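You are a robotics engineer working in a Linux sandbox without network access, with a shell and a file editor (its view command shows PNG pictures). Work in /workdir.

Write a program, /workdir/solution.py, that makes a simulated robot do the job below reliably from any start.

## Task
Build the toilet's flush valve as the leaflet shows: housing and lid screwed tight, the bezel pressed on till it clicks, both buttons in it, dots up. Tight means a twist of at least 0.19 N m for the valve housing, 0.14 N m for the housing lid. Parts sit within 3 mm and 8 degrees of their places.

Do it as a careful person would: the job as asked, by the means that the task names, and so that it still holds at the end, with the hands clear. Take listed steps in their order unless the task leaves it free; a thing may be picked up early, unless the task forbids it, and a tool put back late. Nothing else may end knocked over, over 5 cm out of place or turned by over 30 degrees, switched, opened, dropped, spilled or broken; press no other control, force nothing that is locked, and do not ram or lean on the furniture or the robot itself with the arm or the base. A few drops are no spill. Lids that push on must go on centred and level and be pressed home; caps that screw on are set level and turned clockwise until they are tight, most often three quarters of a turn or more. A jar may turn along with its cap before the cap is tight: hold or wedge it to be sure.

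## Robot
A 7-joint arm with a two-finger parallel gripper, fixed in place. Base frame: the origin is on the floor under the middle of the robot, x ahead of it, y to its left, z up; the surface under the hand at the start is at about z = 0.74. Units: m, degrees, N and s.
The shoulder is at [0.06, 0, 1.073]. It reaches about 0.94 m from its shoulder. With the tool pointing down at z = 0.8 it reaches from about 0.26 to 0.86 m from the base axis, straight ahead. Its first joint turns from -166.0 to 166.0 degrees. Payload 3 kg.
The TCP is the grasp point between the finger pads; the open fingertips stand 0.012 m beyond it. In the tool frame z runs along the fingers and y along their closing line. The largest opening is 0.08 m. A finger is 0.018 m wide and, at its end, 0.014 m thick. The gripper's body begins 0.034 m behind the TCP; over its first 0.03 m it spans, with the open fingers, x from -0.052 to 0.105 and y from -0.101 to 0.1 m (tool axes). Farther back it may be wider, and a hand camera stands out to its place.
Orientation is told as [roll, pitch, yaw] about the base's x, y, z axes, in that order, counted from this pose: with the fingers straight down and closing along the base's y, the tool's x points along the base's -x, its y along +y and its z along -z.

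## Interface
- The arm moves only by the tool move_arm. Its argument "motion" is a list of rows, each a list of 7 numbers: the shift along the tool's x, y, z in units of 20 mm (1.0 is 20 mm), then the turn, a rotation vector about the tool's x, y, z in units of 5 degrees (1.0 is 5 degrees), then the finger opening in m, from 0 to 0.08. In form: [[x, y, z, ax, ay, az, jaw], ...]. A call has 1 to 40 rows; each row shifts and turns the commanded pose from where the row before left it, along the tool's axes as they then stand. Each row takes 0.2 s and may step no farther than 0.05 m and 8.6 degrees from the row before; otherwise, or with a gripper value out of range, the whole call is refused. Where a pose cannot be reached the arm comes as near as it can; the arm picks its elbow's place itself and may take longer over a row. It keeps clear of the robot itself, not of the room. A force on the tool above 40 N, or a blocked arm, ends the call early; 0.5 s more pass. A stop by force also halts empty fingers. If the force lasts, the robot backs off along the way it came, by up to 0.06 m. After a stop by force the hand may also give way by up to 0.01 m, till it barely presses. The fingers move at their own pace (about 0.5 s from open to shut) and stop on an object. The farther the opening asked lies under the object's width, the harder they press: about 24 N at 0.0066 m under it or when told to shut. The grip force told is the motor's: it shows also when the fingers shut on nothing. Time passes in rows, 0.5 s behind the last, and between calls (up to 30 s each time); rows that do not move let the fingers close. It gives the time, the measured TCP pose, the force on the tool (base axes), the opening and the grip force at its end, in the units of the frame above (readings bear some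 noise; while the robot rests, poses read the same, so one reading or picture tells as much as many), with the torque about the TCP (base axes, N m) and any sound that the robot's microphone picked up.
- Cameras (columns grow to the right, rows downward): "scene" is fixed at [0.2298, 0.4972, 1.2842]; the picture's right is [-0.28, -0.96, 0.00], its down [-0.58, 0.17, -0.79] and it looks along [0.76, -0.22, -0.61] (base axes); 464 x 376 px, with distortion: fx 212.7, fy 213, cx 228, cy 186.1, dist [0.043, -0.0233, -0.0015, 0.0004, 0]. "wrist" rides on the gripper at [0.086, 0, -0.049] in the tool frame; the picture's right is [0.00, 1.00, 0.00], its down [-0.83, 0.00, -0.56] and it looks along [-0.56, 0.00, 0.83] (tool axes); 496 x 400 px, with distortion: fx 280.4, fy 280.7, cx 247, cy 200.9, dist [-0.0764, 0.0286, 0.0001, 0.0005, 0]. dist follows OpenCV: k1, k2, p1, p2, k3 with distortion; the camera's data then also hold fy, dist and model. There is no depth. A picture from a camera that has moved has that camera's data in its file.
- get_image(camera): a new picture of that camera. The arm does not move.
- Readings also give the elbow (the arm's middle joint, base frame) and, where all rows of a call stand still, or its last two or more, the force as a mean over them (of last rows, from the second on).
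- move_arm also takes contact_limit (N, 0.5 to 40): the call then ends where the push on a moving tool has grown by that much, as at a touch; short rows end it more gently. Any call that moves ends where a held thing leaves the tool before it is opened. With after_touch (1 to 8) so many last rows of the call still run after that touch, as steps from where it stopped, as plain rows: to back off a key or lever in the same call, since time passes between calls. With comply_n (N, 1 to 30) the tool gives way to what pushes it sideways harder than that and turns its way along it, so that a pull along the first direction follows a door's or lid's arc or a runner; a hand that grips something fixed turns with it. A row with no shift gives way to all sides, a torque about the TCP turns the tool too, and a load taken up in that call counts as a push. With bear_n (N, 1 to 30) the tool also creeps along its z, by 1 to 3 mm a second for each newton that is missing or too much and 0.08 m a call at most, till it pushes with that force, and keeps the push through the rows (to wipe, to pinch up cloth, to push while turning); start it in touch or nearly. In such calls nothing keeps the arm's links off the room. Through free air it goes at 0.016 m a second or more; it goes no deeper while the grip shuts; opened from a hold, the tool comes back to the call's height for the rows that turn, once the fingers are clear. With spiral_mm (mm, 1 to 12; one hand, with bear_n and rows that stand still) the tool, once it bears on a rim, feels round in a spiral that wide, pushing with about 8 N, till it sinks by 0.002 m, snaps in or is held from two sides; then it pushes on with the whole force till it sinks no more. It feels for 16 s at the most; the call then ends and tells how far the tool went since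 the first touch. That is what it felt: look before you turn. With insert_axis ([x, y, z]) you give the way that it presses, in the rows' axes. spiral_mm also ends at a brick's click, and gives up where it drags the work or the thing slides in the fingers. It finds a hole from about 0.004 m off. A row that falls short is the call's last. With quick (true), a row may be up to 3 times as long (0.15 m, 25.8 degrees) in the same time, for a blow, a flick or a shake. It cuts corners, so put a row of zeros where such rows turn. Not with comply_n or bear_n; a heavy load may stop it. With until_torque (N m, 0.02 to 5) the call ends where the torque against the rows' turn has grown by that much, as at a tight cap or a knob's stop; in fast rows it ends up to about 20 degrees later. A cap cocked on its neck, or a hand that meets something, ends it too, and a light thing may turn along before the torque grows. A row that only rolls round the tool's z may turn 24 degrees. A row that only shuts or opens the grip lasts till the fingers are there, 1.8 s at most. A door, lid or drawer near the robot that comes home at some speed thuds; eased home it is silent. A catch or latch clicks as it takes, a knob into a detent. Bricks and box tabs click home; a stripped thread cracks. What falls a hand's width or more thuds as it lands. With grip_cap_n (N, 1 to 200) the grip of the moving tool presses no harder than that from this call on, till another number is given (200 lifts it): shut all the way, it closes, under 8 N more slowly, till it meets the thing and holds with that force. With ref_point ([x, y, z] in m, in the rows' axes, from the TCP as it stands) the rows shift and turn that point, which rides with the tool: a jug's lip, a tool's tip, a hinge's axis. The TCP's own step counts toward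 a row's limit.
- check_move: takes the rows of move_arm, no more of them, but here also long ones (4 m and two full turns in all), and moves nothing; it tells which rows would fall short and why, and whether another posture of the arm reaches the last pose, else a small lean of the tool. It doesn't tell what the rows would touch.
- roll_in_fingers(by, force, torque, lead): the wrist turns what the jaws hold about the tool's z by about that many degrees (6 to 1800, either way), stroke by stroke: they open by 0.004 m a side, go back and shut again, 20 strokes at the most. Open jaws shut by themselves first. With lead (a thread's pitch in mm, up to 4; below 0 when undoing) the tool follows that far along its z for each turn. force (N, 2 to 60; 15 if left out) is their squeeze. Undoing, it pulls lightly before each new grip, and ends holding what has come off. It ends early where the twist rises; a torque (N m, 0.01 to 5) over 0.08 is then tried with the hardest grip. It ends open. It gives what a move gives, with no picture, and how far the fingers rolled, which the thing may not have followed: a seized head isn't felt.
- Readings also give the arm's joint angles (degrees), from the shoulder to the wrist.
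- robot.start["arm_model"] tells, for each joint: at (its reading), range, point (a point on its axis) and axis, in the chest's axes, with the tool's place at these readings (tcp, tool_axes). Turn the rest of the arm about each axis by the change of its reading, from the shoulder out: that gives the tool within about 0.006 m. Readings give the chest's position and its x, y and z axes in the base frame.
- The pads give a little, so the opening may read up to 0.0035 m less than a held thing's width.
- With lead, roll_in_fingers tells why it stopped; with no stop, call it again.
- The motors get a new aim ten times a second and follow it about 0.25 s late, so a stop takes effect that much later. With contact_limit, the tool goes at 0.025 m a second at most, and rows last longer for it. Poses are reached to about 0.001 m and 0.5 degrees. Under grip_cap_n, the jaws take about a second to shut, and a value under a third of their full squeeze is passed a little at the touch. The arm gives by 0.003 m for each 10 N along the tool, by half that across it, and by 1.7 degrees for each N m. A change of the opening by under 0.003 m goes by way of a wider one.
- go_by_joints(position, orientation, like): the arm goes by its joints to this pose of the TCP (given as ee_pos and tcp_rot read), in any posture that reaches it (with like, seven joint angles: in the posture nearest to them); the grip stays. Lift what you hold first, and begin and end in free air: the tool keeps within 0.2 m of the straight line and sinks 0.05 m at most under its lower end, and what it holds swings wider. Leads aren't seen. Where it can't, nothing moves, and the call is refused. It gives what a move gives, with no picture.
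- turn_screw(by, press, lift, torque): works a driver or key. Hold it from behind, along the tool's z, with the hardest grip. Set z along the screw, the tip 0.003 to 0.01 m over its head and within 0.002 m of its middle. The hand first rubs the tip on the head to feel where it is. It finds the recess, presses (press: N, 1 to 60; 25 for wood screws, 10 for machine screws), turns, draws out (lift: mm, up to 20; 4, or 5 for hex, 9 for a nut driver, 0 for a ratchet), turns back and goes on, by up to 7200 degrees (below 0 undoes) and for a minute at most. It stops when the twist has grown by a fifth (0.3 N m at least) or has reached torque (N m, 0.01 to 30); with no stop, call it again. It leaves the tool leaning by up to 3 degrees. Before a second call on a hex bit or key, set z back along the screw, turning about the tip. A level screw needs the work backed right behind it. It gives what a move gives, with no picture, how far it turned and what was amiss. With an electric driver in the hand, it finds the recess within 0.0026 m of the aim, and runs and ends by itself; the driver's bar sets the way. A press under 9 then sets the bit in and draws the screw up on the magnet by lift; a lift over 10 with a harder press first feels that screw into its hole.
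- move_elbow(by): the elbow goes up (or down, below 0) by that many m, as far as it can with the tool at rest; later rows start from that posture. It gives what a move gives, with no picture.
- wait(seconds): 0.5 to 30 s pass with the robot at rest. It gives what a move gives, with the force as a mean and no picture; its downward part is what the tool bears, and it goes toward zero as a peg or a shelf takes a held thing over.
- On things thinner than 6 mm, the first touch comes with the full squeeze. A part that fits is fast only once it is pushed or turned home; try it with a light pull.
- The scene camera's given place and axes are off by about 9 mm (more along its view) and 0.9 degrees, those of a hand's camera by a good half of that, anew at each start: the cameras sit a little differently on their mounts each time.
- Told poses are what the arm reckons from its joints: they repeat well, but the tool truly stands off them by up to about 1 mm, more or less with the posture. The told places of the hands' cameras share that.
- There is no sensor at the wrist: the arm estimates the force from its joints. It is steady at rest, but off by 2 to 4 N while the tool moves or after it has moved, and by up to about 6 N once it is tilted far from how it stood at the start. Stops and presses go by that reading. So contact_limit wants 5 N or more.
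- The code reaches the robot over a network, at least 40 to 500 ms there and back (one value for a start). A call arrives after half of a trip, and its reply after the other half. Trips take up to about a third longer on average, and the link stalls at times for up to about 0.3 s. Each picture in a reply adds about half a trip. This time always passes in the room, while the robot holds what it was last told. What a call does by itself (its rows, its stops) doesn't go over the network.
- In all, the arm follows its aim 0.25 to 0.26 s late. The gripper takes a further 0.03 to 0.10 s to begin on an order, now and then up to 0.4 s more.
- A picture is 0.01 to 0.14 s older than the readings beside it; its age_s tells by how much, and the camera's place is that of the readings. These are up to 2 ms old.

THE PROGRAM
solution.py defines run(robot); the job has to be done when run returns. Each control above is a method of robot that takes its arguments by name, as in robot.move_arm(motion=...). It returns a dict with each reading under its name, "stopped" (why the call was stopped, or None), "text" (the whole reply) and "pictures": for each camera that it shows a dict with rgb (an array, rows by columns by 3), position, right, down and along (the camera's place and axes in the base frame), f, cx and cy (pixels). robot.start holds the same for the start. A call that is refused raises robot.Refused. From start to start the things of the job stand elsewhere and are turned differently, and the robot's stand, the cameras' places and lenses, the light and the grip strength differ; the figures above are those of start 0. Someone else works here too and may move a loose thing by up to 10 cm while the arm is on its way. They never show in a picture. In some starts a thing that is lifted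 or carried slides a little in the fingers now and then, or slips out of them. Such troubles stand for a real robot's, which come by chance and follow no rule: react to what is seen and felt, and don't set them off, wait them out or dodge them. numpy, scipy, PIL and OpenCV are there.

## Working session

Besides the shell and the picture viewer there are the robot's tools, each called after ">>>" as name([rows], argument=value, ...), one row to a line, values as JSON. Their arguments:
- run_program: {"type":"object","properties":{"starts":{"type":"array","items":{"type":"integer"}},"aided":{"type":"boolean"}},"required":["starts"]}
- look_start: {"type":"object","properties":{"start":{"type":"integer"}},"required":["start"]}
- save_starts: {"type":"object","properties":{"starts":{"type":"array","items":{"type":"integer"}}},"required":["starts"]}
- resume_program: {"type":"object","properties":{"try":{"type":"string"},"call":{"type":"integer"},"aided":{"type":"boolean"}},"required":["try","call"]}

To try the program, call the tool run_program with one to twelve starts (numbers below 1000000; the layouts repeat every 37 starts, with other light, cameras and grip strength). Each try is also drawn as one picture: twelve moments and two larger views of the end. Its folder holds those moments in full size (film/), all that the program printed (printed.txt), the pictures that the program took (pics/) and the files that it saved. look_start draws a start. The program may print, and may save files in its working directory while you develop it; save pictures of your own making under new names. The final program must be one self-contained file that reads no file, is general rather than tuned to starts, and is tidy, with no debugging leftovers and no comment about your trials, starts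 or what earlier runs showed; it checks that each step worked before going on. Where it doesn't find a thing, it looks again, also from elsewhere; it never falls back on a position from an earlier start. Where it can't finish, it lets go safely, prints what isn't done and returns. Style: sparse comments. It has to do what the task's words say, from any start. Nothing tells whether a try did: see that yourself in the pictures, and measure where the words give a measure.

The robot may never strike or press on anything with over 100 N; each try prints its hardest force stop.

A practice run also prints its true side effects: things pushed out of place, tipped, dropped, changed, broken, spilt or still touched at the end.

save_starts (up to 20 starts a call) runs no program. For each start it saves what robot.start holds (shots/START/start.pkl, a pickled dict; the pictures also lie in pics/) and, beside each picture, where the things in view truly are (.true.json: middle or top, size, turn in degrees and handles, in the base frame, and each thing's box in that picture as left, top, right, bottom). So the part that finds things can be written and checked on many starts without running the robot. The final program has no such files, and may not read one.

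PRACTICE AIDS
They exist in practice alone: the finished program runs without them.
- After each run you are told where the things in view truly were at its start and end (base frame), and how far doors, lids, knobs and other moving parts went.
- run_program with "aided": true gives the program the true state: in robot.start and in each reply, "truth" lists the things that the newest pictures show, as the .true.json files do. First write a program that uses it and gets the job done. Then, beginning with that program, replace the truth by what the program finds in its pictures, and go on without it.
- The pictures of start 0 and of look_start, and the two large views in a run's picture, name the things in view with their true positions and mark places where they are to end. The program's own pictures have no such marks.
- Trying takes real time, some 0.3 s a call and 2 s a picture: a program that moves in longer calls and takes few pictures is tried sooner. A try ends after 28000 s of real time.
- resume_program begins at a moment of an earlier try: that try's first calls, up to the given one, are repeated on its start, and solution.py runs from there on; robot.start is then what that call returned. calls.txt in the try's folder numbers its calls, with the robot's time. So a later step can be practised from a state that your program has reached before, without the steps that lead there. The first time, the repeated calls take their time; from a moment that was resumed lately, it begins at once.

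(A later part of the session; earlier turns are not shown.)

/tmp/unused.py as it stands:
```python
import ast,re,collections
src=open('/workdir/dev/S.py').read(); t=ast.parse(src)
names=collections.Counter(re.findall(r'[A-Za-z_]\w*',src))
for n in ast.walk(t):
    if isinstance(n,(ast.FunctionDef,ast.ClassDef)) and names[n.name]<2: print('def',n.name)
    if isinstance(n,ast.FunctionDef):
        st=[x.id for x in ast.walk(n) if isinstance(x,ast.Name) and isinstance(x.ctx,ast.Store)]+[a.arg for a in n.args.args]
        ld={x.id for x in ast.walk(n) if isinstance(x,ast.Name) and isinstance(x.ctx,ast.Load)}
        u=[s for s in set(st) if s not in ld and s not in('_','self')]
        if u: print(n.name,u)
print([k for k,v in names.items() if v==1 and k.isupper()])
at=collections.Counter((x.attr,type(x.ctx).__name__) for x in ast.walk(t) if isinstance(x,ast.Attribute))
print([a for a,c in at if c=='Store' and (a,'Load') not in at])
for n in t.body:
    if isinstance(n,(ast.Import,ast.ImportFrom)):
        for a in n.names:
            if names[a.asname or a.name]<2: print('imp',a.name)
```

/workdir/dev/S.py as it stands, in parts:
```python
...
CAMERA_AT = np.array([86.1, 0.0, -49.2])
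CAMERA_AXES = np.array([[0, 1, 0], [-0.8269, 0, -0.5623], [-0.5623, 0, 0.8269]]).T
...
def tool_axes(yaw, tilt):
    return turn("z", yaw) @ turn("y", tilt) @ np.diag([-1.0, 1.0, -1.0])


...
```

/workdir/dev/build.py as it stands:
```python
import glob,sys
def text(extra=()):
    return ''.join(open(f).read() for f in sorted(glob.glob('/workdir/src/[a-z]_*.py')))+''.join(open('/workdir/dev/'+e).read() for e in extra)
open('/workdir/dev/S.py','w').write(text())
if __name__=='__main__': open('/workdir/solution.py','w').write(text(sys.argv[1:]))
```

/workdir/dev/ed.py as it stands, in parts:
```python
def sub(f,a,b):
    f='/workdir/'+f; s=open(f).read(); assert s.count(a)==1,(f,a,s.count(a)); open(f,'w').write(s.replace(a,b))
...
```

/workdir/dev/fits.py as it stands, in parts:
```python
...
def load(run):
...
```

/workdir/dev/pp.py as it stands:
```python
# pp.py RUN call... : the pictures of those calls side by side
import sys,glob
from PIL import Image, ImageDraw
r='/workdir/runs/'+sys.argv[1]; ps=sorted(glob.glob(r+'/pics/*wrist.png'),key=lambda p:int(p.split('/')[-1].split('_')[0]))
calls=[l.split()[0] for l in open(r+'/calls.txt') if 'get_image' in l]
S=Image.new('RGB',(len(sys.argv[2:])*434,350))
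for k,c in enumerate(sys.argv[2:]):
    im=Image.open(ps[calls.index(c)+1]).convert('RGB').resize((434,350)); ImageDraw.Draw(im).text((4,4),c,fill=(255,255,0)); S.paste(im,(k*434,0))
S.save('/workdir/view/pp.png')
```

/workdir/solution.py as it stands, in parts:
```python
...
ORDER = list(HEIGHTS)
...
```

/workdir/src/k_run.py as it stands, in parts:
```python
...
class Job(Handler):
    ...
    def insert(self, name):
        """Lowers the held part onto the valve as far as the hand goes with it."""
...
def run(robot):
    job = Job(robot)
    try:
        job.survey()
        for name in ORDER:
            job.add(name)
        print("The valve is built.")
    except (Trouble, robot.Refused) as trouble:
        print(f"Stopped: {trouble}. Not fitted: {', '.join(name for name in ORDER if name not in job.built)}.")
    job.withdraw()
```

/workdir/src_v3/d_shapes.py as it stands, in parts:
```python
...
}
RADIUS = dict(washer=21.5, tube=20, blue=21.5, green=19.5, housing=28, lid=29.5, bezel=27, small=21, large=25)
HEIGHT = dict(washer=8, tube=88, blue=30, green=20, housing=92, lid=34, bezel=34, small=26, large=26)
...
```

```bash
cd /workdir/dev; cat > /tmp/t.py <<'EOF'
import sys,glob; sys.path.insert(0,'/workdir/dev')
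from ed import *
for f in glob.glob('/workdir/src/[ijk]_*.py'):
    s=open(f).read(); open(f,'w').write(s.replace('{name}','{TITLE[name]}'))
sub('src/d_shapes.py','RADIUS = dict(','''TITLE = dict(washer="seal washer", tube="overflow tube", blue="blue float", green="green float",
             housing="valve housing", lid="housing lid", bezel="bezel", small="small button", large="large button")
RADIUS = dict(''')
sub('src/k_run.py','''        print(f"Stopped: {trouble}. Not fitted: {', '.join(name for name in ORDER if name not in job.built)}.")''','''        missing = ", ".join(TITLE[name] for name in ORDER if name not in job.built)
        print(f"Stopped: {trouble}. Not fitted: {missing}.")''')
EOF
python3 /tmp/t.py; python3 build.py; cd ..; awk 'length>120{print FNR": "length}' solution.py; grep -n "TITLE\|print(" solution.py | cut -c1-130; python3 /tmp/unused.py; grep -c "_log\|pickle\|open(\|truth" solution.py; cd /tmp && cp /workdir/solution.py /tmp/sol_check.py && python3 -c "import sol_check as s; print(set(s.TITLE)==set(s.ORDER))"
```

```text
395:TITLE = dict(washer="seal washer", tube="overflow tube", blue="blue float", green="green float",
1186:            raise Lost(f"the {TITLE[name]} is not to be found")
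1407:        raise Trouble(f"the {TITLE[name]} could not be gripped")
1437:            raise Trouble(f"the {TITLE[name]} slipped out")
1513:            raise Trouble(f"there is no room to put the {TITLE[name]} down")
1603:        raise Lost(f"the {TITLE[name]} is out of reach")
1633:            raise Trouble(f"there is no room to fit the {TITLE[name]}")
1638:                raise Trouble(f"the {TITLE[name]} sits askew in the fingers")
1668:        raise Trouble(f"the {TITLE[name]} does not go on")
1691:                print(f"The {TITLE[name]} is tight at {np.mean(twists[-7:]):.2f} N m.")
1709:                raise Trouble(f"there is no room to turn the {TITLE[name]}")
1734:                reason = f"the {TITLE[name]} does not sit fast in its place"
1739:            print(f"Setback: {reason}.")
1760:        print("The valve is built.")
1762:        missing = ", ".join(TITLE[name] for name in ORDER if name not in job.built)
1763:        print(f"Stopped: {trouble}. Not fitted: {missing}.")
def run
['INTER_LINEAR', 'MORPH_CLOSE', 'TM_CCOEFF_NORMED', 'CC_STAT_AREA', 'TCP', 'N']
[]
0
True
```

>>> run_program(starts=[134,135,136,147,1003,2017,30011,45678,123456,500001,777777,999983])

```text
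start 134: the program ran to its end; ended at 726 s after 435 calls; force stops 0; side effects: none; picture: runs/040_start134/film.png
truly, at the start (base frame, m): seal washer middle [0.468, 0.235, 0.744], turned 171.0 degrees; overflow tube middle [0.58, -0.14, 0.784], turned 126.0 degrees; blue float middle [0.623, 0.327, 0.755], turned 124.0 degrees; green float middle [0.672, -0.148, 0.75], turned -20.0 degrees; large flush button middle [0.463, 0.158, 0.753], turned -7.0 degrees; small flush button middle [0.567, 0.521, 0.753], turned -37.0 degrees; valve housing middle [0.595, 0.604, 0.786], turned 44.0 degrees; housing lid middle [0.622, 0.025, 0.757], turned 159.0 degrees; button bezel middle [0.832, 0.425, 0.757], turned -39.0 degrees
truly, at the end (base frame, m): seal washer middle [0.601, 0.2, 0.774], turned 172.0 degrees; blue float middle [0.6, 0.199, 0.798], turned 126.0 degrees; green float middle [0.599, 0.2, 0.823], turned -22.0 degrees; large flush button middle [0.6, 0.189, 0.892], turned -90.0 degrees; small flush button middle [0.6, 0.215, 0.892], turned -90.0 degrees; valve housing middle [0.6, 0.2, 0.806], turned -134.0 degrees; housing lid middle [0.6, 0.2, 0.857], turned 157.0 degrees; button bezel middle [0.6, 0.2, 0.878], turned -90.0 degrees
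The valve housing is tight at 0.60 N m.
The housing lid is tight at 0.44 N m.
The valve is built.

start 135: the program ran to its end; ended at 744 s after 468 calls; force stops 0; side effects: none; picture: runs/040_start135/film.png
truly, at the start (base frame, m): seal washer middle [0.908, 0.202, 0.744], turned 112.0 degrees; overflow tube middle [0.531, -0.015, 0.784], turned -109.0 degrees; blue float middle [0.587, 0.3, 0.755], turned 59.0 degrees; green float middle [0.726, -0.231, 0.75], turned 156.0 degrees; large flush button middle [0.567, -0.15, 0.753], turned 129.0 degrees; small flush button middle [0.544, 0.181, 0.753], turned -66.0 degrees; valve housing middle [0.635, 0.408, 0.786], turned 87.0 degrees; housing lid middle [0.766, -0.093, 0.757], turned 62.0 degrees; button bezel middle [0.568, 0.062, 0.757], turned 115.0 degrees
truly, at the end (base frame, m): seal washer middle [0.7, 0.05, 0.774], turned 54.0 degrees; blue float middle [0.7, 0.051, 0.798], turned 59.0 degrees; green float middle [0.7, 0.051, 0.823], turned 154.0 degrees; large flush button middle [0.7, 0.041, 0.892], turned -90.0 degrees; small flush button middle [0.7, 0.065, 0.892], turned -91.0 degrees; valve housing middle [0.7, 0.05, 0.806], turned -93.0 degrees; housing lid middle [0.7, 0.05, 0.857], turned 64.0 degrees; button bezel middle [0.7, 0.05, 0.878], turned -90.0 degrees
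The valve housing is tight at 0.34 N m.
The housing lid is tight at 0.31 N m.
Setback: the small button does not sit fast in its place.
The valve is built.

start 136: the program ran to its end; ended at 600 s after 416 calls; force stops 0; side effects: none; picture: runs/040_start136/film.png
truly, at the start (base frame, m): seal washer middle [0.672, 0.162, 0.744], turned 77.0 degrees; overflow tube middle [0.665, 0.062, 0.784], turned 14.0 degrees; blue float middle [0.574, 0.148, 0.755], turned 124.0 degrees; green float middle [0.507, -0.281, 0.75], turned 20.0 degrees; large flush button middle [0.512, -0.427, 0.753], turned -11.0 degrees; small flush button middle [0.592, 0.259, 0.753], turned -116.0 degrees; valve housing middle [0.534, 0.043, 0.786], turned 34.0 degrees; housing lid middle [0.717, -0.154, 0.757], turned 35.0 degrees; button bezel middle [0.818, 0.096, 0.757], turned 118.0 degrees
truly, at the end (base frame, m): seal washer middle [0.6, -0.1, 0.774], turned 77.0 degrees; blue float middle [0.6, -0.1, 0.798], turned 127.0 degrees; green float middle [0.601, -0.101, 0.823], turned 17.0 degrees; large flush button middle [0.6, -0.11, 0.892], turned -89.0 degrees; small flush button middle [0.6, -0.085, 0.892], turned -90.0 degrees; valve housing middle [0.6, -0.1, 0.806], turned -147.0 degrees; housing lid middle [0.6, -0.1, 0.857], turned 26.0 degrees; button bezel middle [0.6, -0.1, 0.878], turned -90.0 degrees
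The valve housing is tight at 0.37 N m.
The housing lid is tight at 0.31 N m.
The valve is built.

start 147: the program ran to its end; ended at 854 s after 526 calls; force stops 0; side effects: none; picture: runs/040_start147/film.png
truly, at the start (base frame, m): seal washer middle [0.728, 0.326, 0.744], turned -140.0 degrees; overflow tube middle [0.598, 0.014, 0.784], turned -59.0 degrees; blue float middle [0.556, 0.477, 0.755], turned 172.0 degrees; green float middle [0.507, -0.05, 0.75], turned -41.0 degrees; large flush button middle [0.48, 0.221, 0.753], turned 66.0 degrees; small flush button middle [0.696, 0.584, 0.753], turned -140.0 degrees; valve housing middle [0.685, -0.031, 0.786], turned -19.0 degrees; housing lid middle [0.606, 0.349, 0.757], turned 62.0 degrees; button bezel middle [0.582, 0.557, 0.757], turned -121.0 degrees
truly, at the end (base frame, m): seal washer middle [0.6, 0.2, 0.774], turned -152.0 degrees; blue float middle [0.6, 0.2, 0.798], turned -180.0 degrees; green float middle [0.6, 0.2, 0.823], turned -39.0 degrees; large flush button middle [0.6, 0.19, 0.892], turned -89.0 degrees; small flush button middle [0.6, 0.215, 0.892], turned -90.0 degrees; valve housing middle [0.6, 0.2, 0.806], turned -20.0 degrees; housing lid middle [0.6, 0.2, 0.857], turned 60.0 degrees; button bezel middle [0.6, 0.2, 0.878], turned -89.0 degrees
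Setback: the valve housing slipped out.
The valve housing is tight at 0.40 N m.
The housing lid is tight at 0.48 N m.
Setback: the bezel slipped out.
The valve is built.

start 1003: the program ran to its end; ended at 786 s after 441 calls; force stops 0; side effects: none; picture: runs/040_start1003/film.png
truly, at the start (base frame, m): seal washer middle [0.508, 0.317, 0.744], turned -15.0 degrees; overflow tube middle [0.548, 0.421, 0.784], turned -130.0 degrees; blue float middle [0.638, 0.422, 0.755], turned -142.0 degrees; green float middle [0.509, 0.134, 0.75], turned 74.0 degrees; large flush button middle [0.736, -0.033, 0.753], turned 114.0 degrees; small flush button middle [0.659, 0.603, 0.753], turned 70.0 degrees; valve housing middle [0.763, 0.343, 0.786], turned -69.0 degrees; housing lid middle [0.542, -0.079, 0.757], turned -86.0 degrees; button bezel middle [0.624, 0.532, 0.757], turned -97.0 degrees
truly, at the end (base frame, m): seal washer middle [0.599, 0.25, 0.774], turned -16.0 degrees; blue float middle [0.601, 0.249, 0.798], turned -143.0 degrees; green float middle [0.6, 0.25, 0.823], turned 72.0 degrees; large flush button middle [0.6, 0.24, 0.892], turned -88.0 degrees; small flush button middle [0.599, 0.264, 0.892], turned -89.0 degrees; valve housing middle [0.6, 0.25, 0.806], turned 109.0 degrees; housing lid middle [0.6, 0.25, 0.857], turned -87.0 degrees; button bezel middle [0.6, 0.25, 0.878], turned -89.0 degrees
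The valve housing is tight at 0.46 N m.
The housing lid is tight at 0.47 N m.
The valve is built.

start 2017: the program ran to its end; ended at 377 s after 177 calls; force stops 16, the hardest at 56 N; side effects: none; picture: runs/040_start2017/film.png
truly, at the start (base frame, m): seal washer middle [0.666, 0.353, 0.744], turned 160.0 degrees; overflow tube middle [0.648, -0.154, 0.784], turned 10.0 degrees; blue float middle [0.566, 0.176, 0.755], turned 41.0 degrees; green float middle [0.573, -0.135, 0.75], turned -115.0 degrees; large flush button middle [0.75, -0.076, 0.753], turned -100.0 degrees; small flush button middle [0.711, 0.144, 0.753], turned 93.0 degrees; valve housing middle [0.523, 0.291, 0.786], turned 79.0 degrees; housing lid middle [0.731, 0.002, 0.757], turned -54.0 degrees; button bezel middle [0.73, 0.484, 0.757], turned -66.0 degrees
truly, at the end (base frame, m): seal washer middle [0.6, 0.051, 0.774], turned 166.0 degrees; overflow tube middle [0.648, -0.154, 0.784], turned 10.0 degrees; blue float middle [0.566, 0.176, 0.755], turned 41.0 degrees; green float middle [0.573, -0.135, 0.75], turned -115.0 degrees; large flush button middle [0.495, -0.09, 0.753], turned -100.0 degrees; small flush button middle [0.711, 0.144, 0.753], turned 93.0 degrees; valve housing middle [0.523, 0.291, 0.786], turned 79.0 degrees; housing lid middle [0.731, 0.002, 0.757], turned -54.0 degrees; button bezel middle [0.692, 0.246, 0.757], turned -65.0 degrees
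Setback: there is no room to fit the seal washer.
Setback: the seal washer slipped out.
Stopped: the seal washer is out of reach. Not fitted: seal washer, overflow tube, blue float, green float, valve housing, housing lid, bezel, small button, large button.

start 30011: the program ran to its end; ended at 740 s after 432 calls; force stops 0; side effects: none; picture: runs/040_start30011/film.png
truly, at the start (base frame, m): seal washer middle [0.508, 0.317, 0.744], turned -15.0 degrees; overflow tube middle [0.548, 0.421, 0.784], turned -130.0 degrees; blue float middle [0.638, 0.422, 0.755], turned -142.0 degrees; green float middle [0.509, 0.134, 0.75], turned 74.0 degrees; large flush button middle [0.736, -0.033, 0.753], turned 114.0 degrees; small flush button middle [0.659, 0.603, 0.753], turned 70.0 degrees; valve housing middle [0.763, 0.343, 0.786], turned -69.0 degrees; housing lid middle [0.542, -0.079, 0.757], turned -86.0 degrees; button bezel middle [0.624, 0.532, 0.757], turned -97.0 degrees
truly, at the end (base frame, m): seal washer middle [0.6, 0.25, 0.774], turned -15.0 degrees; blue float middle [0.601, 0.249, 0.798], turned -143.0 degrees; green float middle [0.601, 0.25, 0.823], turned 72.0 degrees; large flush button middle [0.6, 0.24, 0.892], turned -90.0 degrees; small flush button middle [0.6, 0.265, 0.892], turned -90.0 degrees; valve housing middle [0.6, 0.25, 0.806], turned 111.0 degrees; housing lid middle [0.6, 0.25, 0.857], turned -87.0 degrees; button bezel middle [0.6, 0.25, 0.878], turned -90.0 degrees
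The valve housing is tight at 0.39 N m.
The housing lid is tight at 0.46 N m.
The valve is built.

start 45678: the program ran to its end; ended at 825 s after 479 calls; force stops 0; side effects: none; picture: runs/040_start45678/film.png
truly, at the start (base frame, m): seal washer middle [0.496, 0.317, 0.744], turned 1.0 degrees; overflow tube middle [0.62, 0.067, 0.784], turned -9.0 degrees; blue float middle [0.632, 0.398, 0.755], turned 87.0 degrees; green float middle [0.482, 0.125, 0.75], turned -143.0 degrees; large flush button middle [0.732, 0.197, 0.753], turned -145.0 degrees; small flush button middle [0.475, 0.191, 0.753], turned -179.0 degrees; valve housing middle [0.707, 0.372, 0.786], turned -79.0 degrees; housing lid middle [0.51, -0.069, 0.757], turned -28.0 degrees; button bezel middle [0.396, 0.392, 0.757], turned -120.0 degrees
truly, at the end (base frame, m): seal washer middle [0.599, 0.2, 0.774], turned -9.0 degrees; blue float middle [0.601, 0.2, 0.798], turned 87.0 degrees; green float middle [0.6, 0.2, 0.823], turned -144.0 degrees; large flush button middle [0.6, 0.19, 0.892], turned -87.0 degrees; small flush button middle [0.599, 0.215, 0.892], turned -87.0 degrees; valve housing middle [0.6, 0.2, 0.806], turned 140.0 degrees; housing lid middle [0.6, 0.2, 0.857], turned -29.0 degrees; button bezel middle [0.6, 0.2, 0.878], turned -87.0 degrees
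The valve housing is tight at 0.77 N m.
The housing lid is tight at 0.47 N m.
The valve is built.

start 123456: the program ran to its end; ended at 724 s after 419 calls; force stops 0; side effects: none; picture: runs/040_start123456/film.png
truly, at the start (base frame, m): seal washer middle [0.908, 0.202, 0.744], turned 112.0 degrees; overflow tube middle [0.531, -0.015, 0.784], turned -109.0 degrees; blue float middle [0.587, 0.3, 0.755], turned 59.0 degrees; green float middle [0.726, -0.231, 0.75], turned 156.0 degrees; large flush button middle [0.567, -0.15, 0.753], turned 129.0 degrees; small flush button middle [0.544, 0.181, 0.753], turned -66.0 degrees; valve housing middle [0.635, 0.408, 0.786], turned 87.0 degrees; housing lid middle [0.766, -0.093, 0.757], turned 62.0 degrees; button bezel middle [0.568, 0.062, 0.757], turned 115.0 degrees
truly, at the end (base frame, m): seal washer middle [0.7, 0.051, 0.774], turned -106.0 degrees; blue float middle [0.701, 0.05, 0.798], turned 59.0 degrees; green float middle [0.701, 0.05, 0.823], turned 155.0 degrees; large flush button middle [0.701, 0.04, 0.892], turned -91.0 degrees; small flush button middle [0.7, 0.066, 0.892], turned -89.0 degrees; valve housing middle [0.7, 0.05, 0.806], turned -93.0 degrees; housing lid middle [0.7, 0.05, 0.857], turned 63.0 degrees; button bezel middle [0.7, 0.05, 0.878], turned -90.0 degrees
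The valve housing is tight at 0.52 N m.
The housing lid is tight at 0.56 N m.
The valve is built.

start 500001: the program ran to its end; ended at 653 s after 436 calls; force stops 0; side effects: none; picture: runs/040_start500001/film.png
truly, at the start (base frame, m): seal washer middle [0.496, 0.318, 0.744], turned 1.0 degrees; overflow tube middle [0.62, 0.067, 0.784], turned -9.0 degrees; blue float middle [0.632, 0.398, 0.755], turned 87.0 degrees; green float middle [0.482, 0.125, 0.75], turned -143.0 degrees; large flush button middle [0.732, 0.197, 0.753], turned -145.0 degrees; small flush button middle [0.475, 0.191, 0.753], turned -179.0 degrees; valve housing middle [0.707, 0.372, 0.786], turned -79.0 degrees; housing lid middle [0.511, -0.069, 0.757], turned -28.0 degrees; button bezel middle [0.396, 0.392, 0.757], turned -120.0 degrees
truly, at the end (base frame, m): seal washer middle [0.6, 0.2, 0.774], turned -10.0 degrees; blue float middle [0.6, 0.2, 0.798], turned 87.0 degrees; green float middle [0.6, 0.2, 0.823], turned -144.0 degrees; large flush button middle [0.599, 0.19, 0.892], turned -90.0 degrees; small flush button middle [0.6, 0.215, 0.892], turned -89.0 degrees; valve housing middle [0.6, 0.2, 0.806], turned 102.0 degrees; housing lid middle [0.6, 0.2, 0.857], turned -29.0 degrees; button bezel middle [0.6, 0.2, 0.878], turned -90.0 degrees
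The valve housing is tight at 0.36 N m.
The housing lid is tight at 0.39 N m.
Setback: the bezel slipped out.
The valve is built.

start 777777: the program ran to its end; ended at 664 s after 418 calls; force stops 0; side effects: none; picture: runs/040_start777777/film.png
truly, at the start (base frame, m): seal washer middle [0.584, 0.014, 0.744], turned 7.0 degrees; overflow tube middle [0.637, 0.313, 0.784], turned -166.0 degrees; blue float middle [0.546, 0.519, 0.755], turned -157.0 degrees; green float middle [0.557, 0.272, 0.75], turned -138.0 degrees; large flush button middle [0.777, -0.094, 0.753], turned -15.0 degrees; small flush button middle [0.639, 0.376, 0.753], turned -132.0 degrees; valve housing middle [0.778, -0.008, 0.786], turned 154.0 degrees; housing lid middle [0.783, 0.217, 0.757], turned 145.0 degrees; button bezel middle [0.775, 0.363, 0.757], turned 35.0 degrees
truly, at the end (base frame, m): seal washer middle [0.65, 0.15, 0.774], turned 5.0 degrees; blue float middle [0.65, 0.15, 0.798], turned -155.0 degrees; green float middle [0.65, 0.15, 0.823], turned -138.0 degrees; large flush button middle [0.649, 0.14, 0.892], turned -90.0 degrees; small flush button middle [0.651, 0.165, 0.892], turned -91.0 degrees; valve housing middle [0.65, 0.15, 0.806], turned -26.0 degrees; housing lid middle [0.65, 0.15, 0.857], turned 142.0 degrees; button bezel middle [0.65, 0.15, 0.878], turned -91.0 degrees
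The valve housing is tight at 0.48 N m.
The housing lid is tight at 0.51 N m.
The valve is built.

start 999983: the program ran to its end; ended at 587 s after 387 calls; force stops 0; side effects: none; picture: runs/040_start999983/film.png
truly, at the start (base frame, m): seal washer middle [0.457, 0.251, 0.744], turned -12.0 degrees; overflow tube middle [0.48, 0.16, 0.784], turned -164.0 degrees; blue float middle [0.601, 0.291, 0.755], turned -149.0 degrees; green float middle [0.685, -0.262, 0.75], turned 2.0 degrees; large flush button middle [0.599, -0.073, 0.753], turned -160.0 degrees; small flush button middle [0.765, 0.081, 0.753], turned -19.0 degrees; valve housing middle [0.7, 0.321, 0.786], turned -175.0 degrees; housing lid middle [0.694, -0.109, 0.757], turned -49.0 degrees; button bezel middle [0.718, 0.428, 0.757], turned -129.0 degrees
truly, at the end (base frame, m): seal washer middle [0.6, 0.1, 0.774], turned -39.0 degrees; blue float middle [0.6, 0.1, 0.798], turned -147.0 degrees; green float middle [0.6, 0.1, 0.823], turned 0.0 degrees; large flush button middle [0.601, 0.09, 0.892], turned -89.0 degrees; small flush button middle [0.6, 0.116, 0.892], turned -89.0 degrees; valve housing middle [0.6, 0.1, 0.806], turned 0.0 degrees; housing lid middle [0.6, 0.1, 0.857], turned -53.0 degrees; button bezel middle [0.6, 0.1, 0.878], turned -90.0 degrees
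The valve housing is tight at 0.56 N m.
The housing lid is tight at 0.50 N m.
The valve is built.
```

View /workdir/runs/040_start2017/film.png

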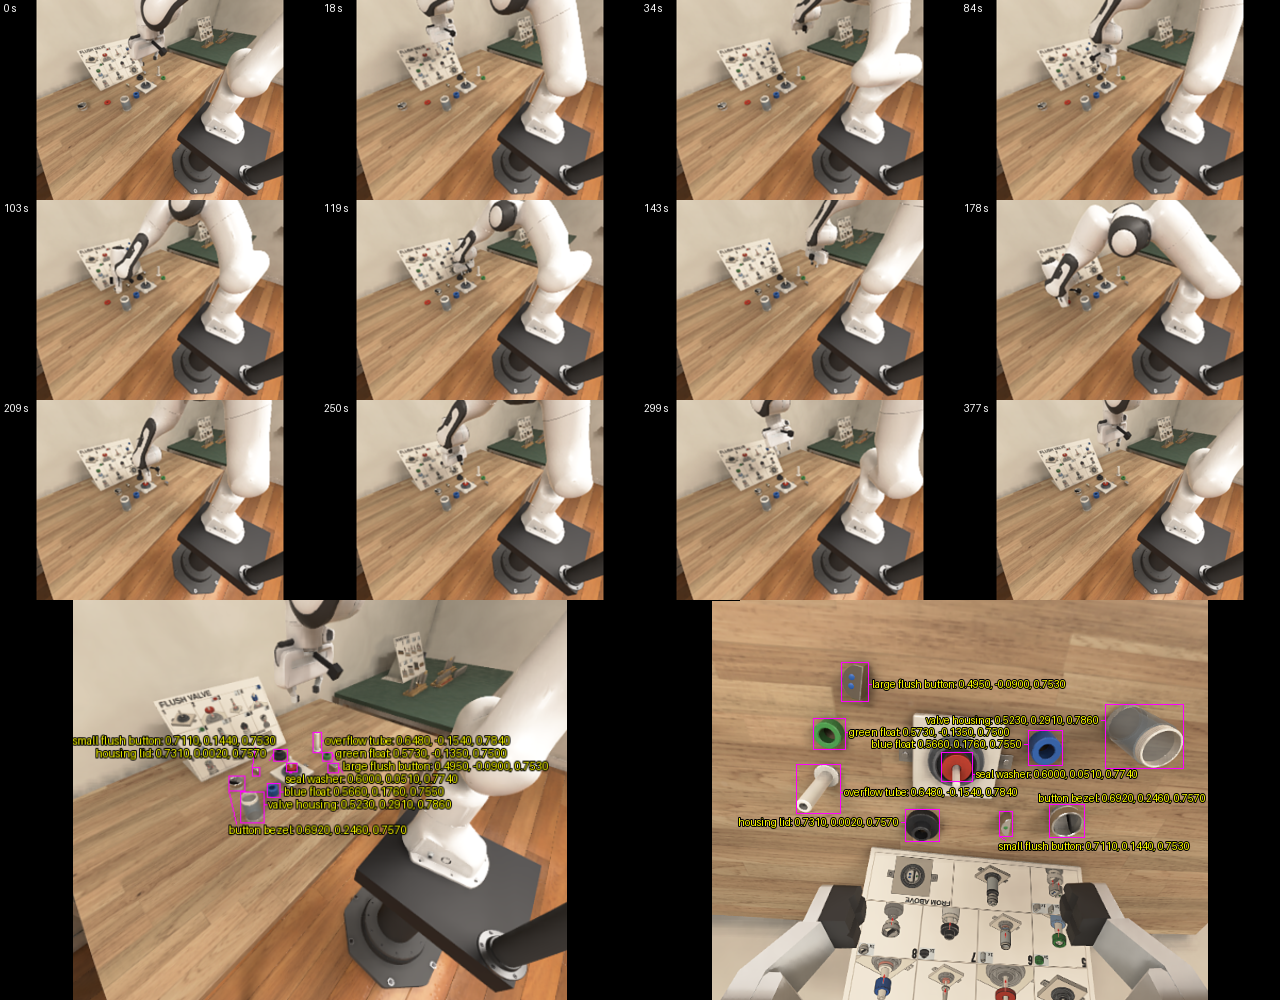

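```bash
cd /workdir; awk '{printf "%s:%s:%s ",$1,$2,substr($4,1,6)}' runs/040_start2017/calls.txt | sed 's/move_a/m/g; s/get_im/IMG/g' | cut -c1-2600; cp solution.py dev/final_v1.py; cd dev; python3 build.py x_log.py
```

```text
1:1.1:m 2:1.2:IMG 3:2.0:m 4:4.8:m 5:5.5:m 6:5.6:IMG 7:8.2:m 8:9.0:m 9:9.1:IMG 10:11.7:m 11:12.5:m 12:12.6:IMG 13:14.4:m 14:15.1:m 15:15.2:IMG 16:17.6:m 17:18.4:m 18:18.5:IMG 19:20.9:m 20:21.7:m 21:21.8:IMG 22:27.0:m 23:27.8:m 24:27.8:IMG 25:30.6:m 26:31.4:m 27:31.5:IMG 28:34.3:m 29:35.1:m 30:35.2:IMG 31:39.2:m 32:40.3:m 33:41.1:m 34:41.2:IMG 35:44.0:m 36:44.8:m 37:44.8:IMG 38:47.8:m 39:48.6:m 40:48.7:IMG 41:51.7:m 42:52.5:m 43:52.5:IMG 44:84.0:m 45:89.2:m 46:89.9:m 47:90.0:IMG 48:91.7:m 49:94.5:m 50:95.2:m 51:95.3:IMG 52:96.1:m 53:97.5:m 54:98.3:m 55:98.3:IMG 56:99.4:m 57:102.8:m 58:103.6:m 59:103.7:IMG 60:105.2:m 61:106.6:m 62:107.9:m 63:110.4:m 64:113.6:m 65:114.3:m 66:114.4:IMG 67:115.9:m 68:118.6:m 69:120.0:m 70:120.8:m 71:120.8:IMG 72:121.9:m 73:125.2:m 74:127.6:m 75:128.9:m 76:130.3:m 77:134.0:m 78:134.7:m 79:134.8:IMG 80:138.3:m 81:139.0:m 82:139.1:IMG 83:142.6:m 84:143.3:m 85:143.4:IMG 86:146.9:m 87:147.7:m 88:147.7:IMG 89:168.6:m 90:172.8:m 91:173.6:m 92:173.6:IMG 93:175.6:m 94:178.4:m 95:179.2:m 96:179.2:IMG 97:180.1:m 98:181.4:m 99:182.2:m 100:182.3:IMG 101:183.3:m 102:187.2:m 103:187.9:m 104:188.0:IMG 105:189.1:m 106:189.9:m 107:189.9:IMG 108:190.8:m 109:191.6:m 110:191.7:IMG 111:192.5:m 112:195.1:m 113:196.3:m 114:197.4:m 115:198.6:m 116:199.7:m 117:200.6:m 118:201.6:m 119:203.1:m 120:204.1:m 121:205.3:m 122:206.3:m 123:209.5:m 124:210.4:m 125:211.6:m 126:212.7:m 127:214.9:m 128:216.1:m 129:217.3:m 130:219.8:m 131:221.4:m 132:224.6:m 133:225.4:m 134:225.4:IMG 135:228.9:m 136:229.7:m 137:229.8:IMG 138:233.3:m 139:234.0:m 140:234.1:IMG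 141:250.2:m 142:251.0:m 143:251.1:IMG 144:254.6:m 145:255.3:m 146:255.4:IMG 147:258.9:m 148:259.7:m 149:259.7:IMG 150:263.2:m 151:264.6:move_e 152:265.4:m 153:265.4:IMG 154:299.4:m 155:300.2:m 156:300.3:IMG 157:303.8:m 158:304.6:m 159:304.6:IMG 160:308.1:m 161:308.9:m 162:308.9:IMG 163:325.4:m 164:326.1:m 165:326.2:IMG 166:329.7:m 167:330.9:move_e 168:331.7:m 169:331.8:IMG 170:335.2:m 171:336.0:m 172:336.1:IMG 173:339.6:m 174:341.3:move_e 175:342.0:m 176:342.1:IMG 177:376.5:m 
```

>>> run_program(starts=[2017])

```text
start 2017: the program ran to its end; ended at 825 s after 569 calls; force stops 1, the hardest at 40 N; side effects: none; picture: runs/041_start2017/film.png
truly, at the start (base frame, m): seal washer middle [0.666, 0.353, 0.744], turned 160.0 degrees; overflow tube middle [0.648, -0.154, 0.784], turned 10.0 degrees; blue float middle [0.566, 0.176, 0.755], turned 41.0 degrees; green float middle [0.573, -0.135, 0.75], turned -115.0 degrees; large flush button middle [0.75, -0.076, 0.753], turned -100.0 degrees; small flush button middle [0.711, 0.144, 0.753], turned 93.0 degrees; valve housing middle [0.523, 0.291, 0.786], turned 79.0 degrees; housing lid middle [0.731, 0.002, 0.757], turned -54.0 degrees; button bezel middle [0.73, 0.484, 0.757], turned -66.0 degrees
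truly, at the end (base frame, m): seal washer middle [0.6, 0.051, 0.774], turned -49.0 degrees; blue float middle [0.6, 0.051, 0.798], turned 39.0 degrees; green float middle [0.6, 0.05, 0.823], turned -115.0 degrees; large flush button middle [0.601, 0.04, 0.892], turned -90.0 degrees; small flush button middle [0.6, 0.065, 0.892], turned -90.0 degrees; valve housing middle [0.6, 0.05, 0.806], turned -102.0 degrees; housing lid middle [0.6, 0.05, 0.857], turned -66.0 degrees; button bezel middle [0.6, 0.05, 0.878], turned -90.0 degrees
Setback: the seal washer slipped out.
The valve housing is tight at 0.37 N m.
Setback: the housing lid sits askew in the fingers.
The housing lid is tight at 0.57 N m.
The valve is built.
```

```bash
cd /workdir/runs; awk "/> put_on washer/{n++} n>=1{print} /> add tube/{exit}" 041_start2017/log.txt | grep -v "^    [ng]\|fit@slid" | awk '/> pick washer/{p=1} p' | sed -e "s/{'grip_cap_n': /{/; s/{'contact_limit': /{c/; s/  */ /g" | cut -c1-330 | sed -n 1,32p; grep "base \[" 041_start2017/log.txt | cut -c1-200
```

```text
> pick washer 
 #86 t=146 stay {200} [496.4 -77. 837.9] [ 0. 0. -92.] F [-0. -0. -1.] Tz 0.17 gap 59.0 0.1 
 #87 t=151 mv22 [665.1 357.4 821.8] [-0. 0. 60.] F [-1. -1. 1.] Tz 0.15 gap 59.0 0.1 
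 #90 t=154 mv1 [663.6 351.1 814.5] [-0. 0. 60.] F [-2. 0. 2.] Tz 0.04 gap 59.0 0.1 
 #91 t=157 mv2 {c12} [663.3 351.2 759.2] [-0. 0. 60.] F [-1. 1. -0.] Tz 0.35 gap 59.0 0.1 
 fit@close_on #93 ['washer'] d [ 0.14 -0.1 -0. 0. 0. 0. ] q=0.53
 #94 t=158 mv1 {c12} [663.7 351.1 758.8] [ 0. 0. 60.] F [-0. -0. 1.] Tz 0.28 gap 59.0 0.0 
 #95 t=159 stay {200} [663.9 350.3 759.6] [ 0. 0. 60.] F [-0. 0. 1.] Tz 0.23 gap 8.0 0.0 stopped in row 1: the force on the tool passed its limit at 40 N (the readings are from after the stop); the commanded pose is now the measured one
 #96 t=161 stay {200} [664. 350.4 759.9] [ 0. -0. 60.] F [0. 1. 1.] Tz 0.16 gap 59.5 0.1 
 #97 t=162 mv2 [664.3 350.4 824.7] [ 0. -0. 60.] F [ 1. -1. -0.] Tz 0.26 gap 59.5 0.1 
> study washer 
 #98 t=166 mv18 [632.7 403. 904.5] [ 0. -5. -60.] F [ 2. -3. 1.] Tz 0.32 gap 59.5 0.0 
 #101 t=170 mv14 [609.9 325.5 903.9] [ 0. -5. 30.] F [0. 0. 2.] Tz 0.2 gap 59.5 0.1 
 #104 t=174 mv14 [692.9 299.6 903. ] [ 0. -5. 120.] F [0. 1. 1.] Tz 0.15 gap 59.5 0.0 
 #107 t=179 mv14 [719.7 382. 902.6] [ 0. -5. -150.] F [ 0. -0. 1.] Tz 0.07 gap 59.5 0.1 
 leads [662. 362.]
 made out q=0.58 [662. 362. 744.] [0. 0. 1.]
 made out q=0.58 [662. 362. 744.] [0. 0. 1.]
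 studied washer True (array([661.7, 362.2, 743.8]), array([0., 0., 1.])) truth []
 #110 t=186 stay {200} [719.9 381.9 902.8] [ 0. -5. -150.] F [ 1. -1. 1.] Tz 0.0 gap 59.5 0.1 
 #111 t=191 mv20 [664.9 364. 824.5] [ 0. -0. 76.] F [2. 1. 0.] Tz 0.16 gap 59.5 0.0 
 #114 t=193 mv1 [660.5 358.9 814.5] [-0. 0. 76.] F [ 0. -1. 0.] Tz 0.13 gap 59.5 0.1 
 #115 t=196 mv2 {c12} [660. 359. 758.4] [-0. 0. 76.] F [ 1. -0. 0.] Tz 0.25 gap 59.5 0.1 
 fit@close_on #117 ['washer'] d [-0.1 0.29 -0. 0. 0. 0. ] q=0.56
 #118 t=198 mv1 {c12} [660.2 359.2 758.5] [ 0. 0. 76.] F [ 0. -2. -2.] Tz 0.31 gap 59.5 0.0 
 #119 t=199 stay {200} [659.9 359.4 758.5] [ 0. 0. 76.] F [-1. 0. 0.] Tz 0.4 gap 40.8 21.0 
 fit@close_on #121 ['washer'] d [-0.25 0.28 0.17 -0. -0. -0. ] q=0.53
 fit@close_on #121 ['washer'] d [-0.25 0.27 0.16 -0. -0. -0. ] q=0.53
 #122 t=201 mv2 [660.1 359.8 777. ] [ 0. 0. 76.] F [0. 3. 1.] Tz -0.06 gap 40.8 20.8 
> insert washer 
 #123 t=204 mv15 [618.9 142.4 865.8] [-0. 0. 76.] F [ 2. -2. -0.] Tz 0.26 gap 0.0 16.5 stopped in row 12: the held thing left the tool; the commanded pose is now the measured one
!! trouble the seal washer slipped out
    base [600.15  51.56 739.81  -0.    -0.     0.07] leaflet [812.   116.    -2.62] mount [ -1.91  -0.19 -18.03   0.1    0.39   0.44] cpu 42.193543105
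```

```bash
cd /workdir; python3 dev/pp.py 040_start2017 104 110 134; python3 - <<'EOF'
import json,glob
r='/workdir/runs/040_start2017'
ps=sorted(glob.glob(r+'/pics/*wrist.json'),key=lambda p:int(p.split('/')[-1].split('_')[0]))
calls=[l.split()[0] for l in open(r+'/calls.txt') if 'get_image' in l]
for c in ('100','104','107','110','134'):
    d=json.load(open(ps[calls.index(c)+1])); print(c,d['position'],d['right'],d['along'])
EOF
```

```text
100 [0.6234, 0.2794, 0.8037] [-0.8679, 0.4967, 0.0039] [0.2744, 0.4859, -0.8298]
104 [0.5583, -0.0245, 0.9105] [-0.8705, 0.4923, 0.0011] [0.2747, 0.4874, -0.8288]
107 [0.558, -0.0236, 0.8983] [-0.8704, 0.4924, 0.001] [0.2747, 0.4873, -0.8289]
110 [0.5574, -0.024, 0.8992] [-0.8704, 0.4924, 0.0007] [0.2751, 0.4872, -0.8288]
134 [0.5154, 0.0315, 1.1098] [-0.0781, 0.9969, 0.0032] [0.2081, 0.0195, -0.978]
```

View /workdir/view/pp.png

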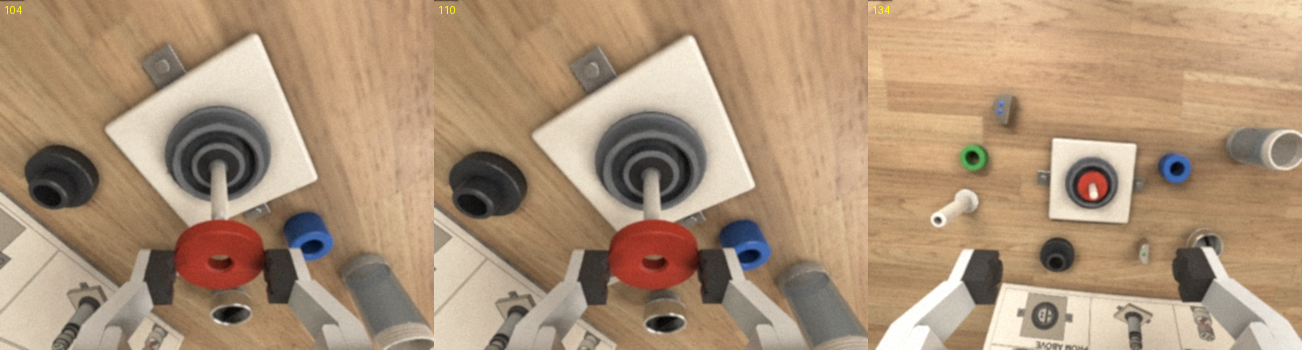

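>>> save_starts(starts=[2017,130,1003,30011,45678,123456,500001,777777,999983,135,200,201,202,203,204,205,206,207,208,209])

```text
shots/2017: start.pkl, pics/000_scene.true.json, pics/000_wrist.true.json
shots/130: start.pkl, pics/000_scene.true.json, pics/000_wrist.true.json
shots/1003: start.pkl, pics/000_scene.true.json, pics/000_wrist.true.json
shots/30011: start.pkl, pics/000_scene.true.json, pics/000_wrist.true.json
shots/45678: start.pkl, pics/000_scene.true.json, pics/000_wrist.true.json
shots/123456: start.pkl, pics/000_scene.true.json, pics/000_wrist.true.json
shots/500001: start.pkl, pics/000_scene.true.json, pics/000_wrist.true.json
shots/777777: start.pkl, pics/000_scene.true.json, pics/000_wrist.true.json
shots/999983: start.pkl, pics/000_scene.true.json, pics/000_wrist.true.json
shots/135: start.pkl, pics/000_scene.true.json, pics/000_wrist.true.json
shots/200: start.pkl, pics/000_scene.true.json, pics/000_wrist.true.json
shots/201: start.pkl, pics/000_scene.true.json, pics/000_wrist.true.json
shots/202: start.pkl, pics/000_scene.true.json, pics/000_wrist.true.json
shots/203: start.pkl, pics/000_scene.true.json, pics/000_wrist.true.json
shots/204: start.pkl, pics/000_scene.true.json, pics/000_wrist.true.json
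shots/205: start.pkl, pics/000_scene.true.json, pics/000_wrist.true.json
shots/206: start.pkl, pics/000_scene.true.json, pics/000_wrist.true.json
shots/207: start.pkl, pics/000_scene.true.json, pics/000_wrist.true.json
shots/208: start.pkl, pics/000_scene.true.json, pics/000_wrist.true.json
shots/209: start.pkl, pics/000_scene.true.json, pics/000_wrist.true.json
```

```bash
cd /workdir/dev; cat > cam.py <<'EOF'
from S import *
import pickle,glob
np.set_printoptions(suppress=True,precision=1,linewidth=200)
for d in sorted(glob.glob('/workdir/shots/*/start.pkl'),key=lambda d:int(d.split('/')[-2])):
    s=pickle.load(open(d,'rb')); p=s['pictures']['wrist']
    A=Rotation.from_euler('xyz',s['tcp_rot'],degrees=True).as_matrix()@tool_axes(0,0)
    at=1000*(np.array(p['position'])-s['ee_pos'])@A
    ax=A.T@np.array([p[k] for k in('right','down','along')]).T
    print(d.split('/')[-2],at-CAMERA_AT,np.degrees(Rotation.from_matrix(CAMERA_AXES.T@ax).as_rotvec()),end=' | ')
EOF
python3 cam.py; echo; grep -h "base \[" ../runs/0{24,27,38,39}_*/log.txt | sed 's/.*mount \[//; s/\].*//' | awk '{printf "%.0f ",$3}'
```

```text
0 [ 0.7 -0.2 -0.2] [ 0.  -0.   0.1] | 1 [ 0.3  0.5 -0.1] [-0. -0. -0.] | 2 [-0.6 -0.4 -0. ] [ 0.1 -0.  -0. ] | 3 [0.6 0.4 0. ] [ 0.1 -0.  -0. ] | 4 [-0.4  0.6 -0.2] [ 0. -0. -0.] | 5 [ 0.3  0.6 -0.1] [ 0.1 -0.  -0. ] | 6 [-0.1 -0.6 -0.2] [-0.  -0.1 -0. ] | 7 [ 0.1  0.6 -0.2] [-0. -0. -0.] | 8 [-0.6 -0.   0.1] [-0.  -0.1  0.1] | 9 [-0.  -0.6 -0.2] [-0.1 -0.   0. ] | 10 [-0.6  0.4 -0.1] [-0.  -0.1  0.1] | 11 [ 0.3  0.1 -0. ] [0. 0. 0.] | 12 [ 0.5  0.  -0.1] [-0.1  0.1 -0. ] | 13 [ 0.3 -0.4 -0.5] [0.1 0.  0. ] | 14 [-0.7  0.1 -0.1] [ 0.  -0.1 -0. ] | 15 [-0.3  0.4 -0.3] [ 0. -0.  0.] | 16 [-0.8 -0.5 -0.2] [-0.   0.  -0.1] | 17 [ 0.   0.4 -0.3] [-0.  0. -0.] | 18 [ 0.3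 -0.5  0.1] [ 0.1  0.  -0. ] | 19 [-0.7  0.2  0. ] [-0.1 -0.1  0. ] | 20 [-0.3  0.6 -0.1] [-0.  -0.1 -0.1] | 21 [ 0.9 -0.3  0.1] [ 0.1 -0.   0. ] | 22 [-0.7 -0.   0.2] [-0.2  0.   0. ] | 23 [-0.3 -0.5  0. ] [ 0.  -0.1  0. ] | 24 [-0.3 -0.2 -0.3] [ 0.  -0.1 -0.1] | 25 [-0.3 -0.7  0.1] [-0.   0.1 -0. ] | 26 [-0.1 -0.3 -0.1] [ 0.  -0.   0.1] | 27 [0.4 0.4 0. ] [-0.1  0.  -0.1] | 28 [ 0.5 -0.2  0.3] [ 0.1 -0.1  0. ] | 29 [-0.2  0.7 -0.1] [-0.1  0.  -0. ] | 30 [ 0.4 -0.1  0. ] [-0.  -0.1  0.1] | 31 [ 0.1 -0.6 -0. ] [ 0. -0. -0.] | 32 [ 0.5  0.3 -0.2] [ 0.   0.1 -0.1] | 33 [ 0.4  0.  -0. ] [-0.   0.1  0. ] | 34 [-0.2 -1.  -0.1] [-0.1  0.   0. ] | 35 [-0.3 -0.3 -0.2] [-0.  0. -0.] | 36 [-0.6 -0.4 -0.1] [-0.1 -0.  -0. ] | 130 [-0.5 -0.5 -0.1] [ 0.1 -0.1  0. ] | 135 [-0.6  0.   0. ] [-0.   0.1 -0.1] | 200 [-0.3 -0.6 -0.2] [ 0. -0. -0.] | 201 [ 0.6 -0.1 -0.2] [-0.1 -0.  -0. ] | 202 [ 0.3 -0.4 -0.2] [0.  0.1 0.1] | 203 [ 0.5 -0.6 -0.1] [0. 0. 0.] | 204 [-0.8 -0.3 -0.1] [ 0.   0.1 -0. ] | 205 [-0.1  0.6  0. ] [ 0.   0.1 -0. ] | 206 [0.1 0.5 0.1] [-0. -0.  0.] | 207 [ 0.1 -0.6  0.1] [ 0. -0.  0.] | 208 [-0.6 -0.1 -0.2] [ 0.   0.1 -0.1] | 209 [-0.7  0.6 -0.2] [-0.  -0.1  0. ] | 1003 [ 0.4 -0.1 -0.1] [-0.1 -0.  -0. ] | 2017 [-3.8  0.6  4.5] [-0.  -0.  -0.1] | 30011 [ 0.4 -0.2 -0.1] [-0.  -0.1  0. ] | 45678 [-0.5  0.4  0.1] [-0. -0. -0.] | 123456 [ 0.3 -0.1 -0.2] [-0.1  0.  -0. ] | 500001 [-0.6  0.1  0.3] [-0.  0.  0.] | 777777 [-0.3 -0.5 -0.2] [ 0.1  0.1 -0.1] | 999983 [ 0.2  0.7 -0.5] [ 0.1 -0.   0. ] | 
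5 -1 -6 -2 -5 -9 9 -4 1 6 4 4 -3 1 -3 -1 1 3 -10 3 -11 14 1 1 -5 -2 2 3 -3 6 -1 2 -2 -8 10 11 -6 -1 -5 -3 3 9 3 12 -9 1 5 18 
```

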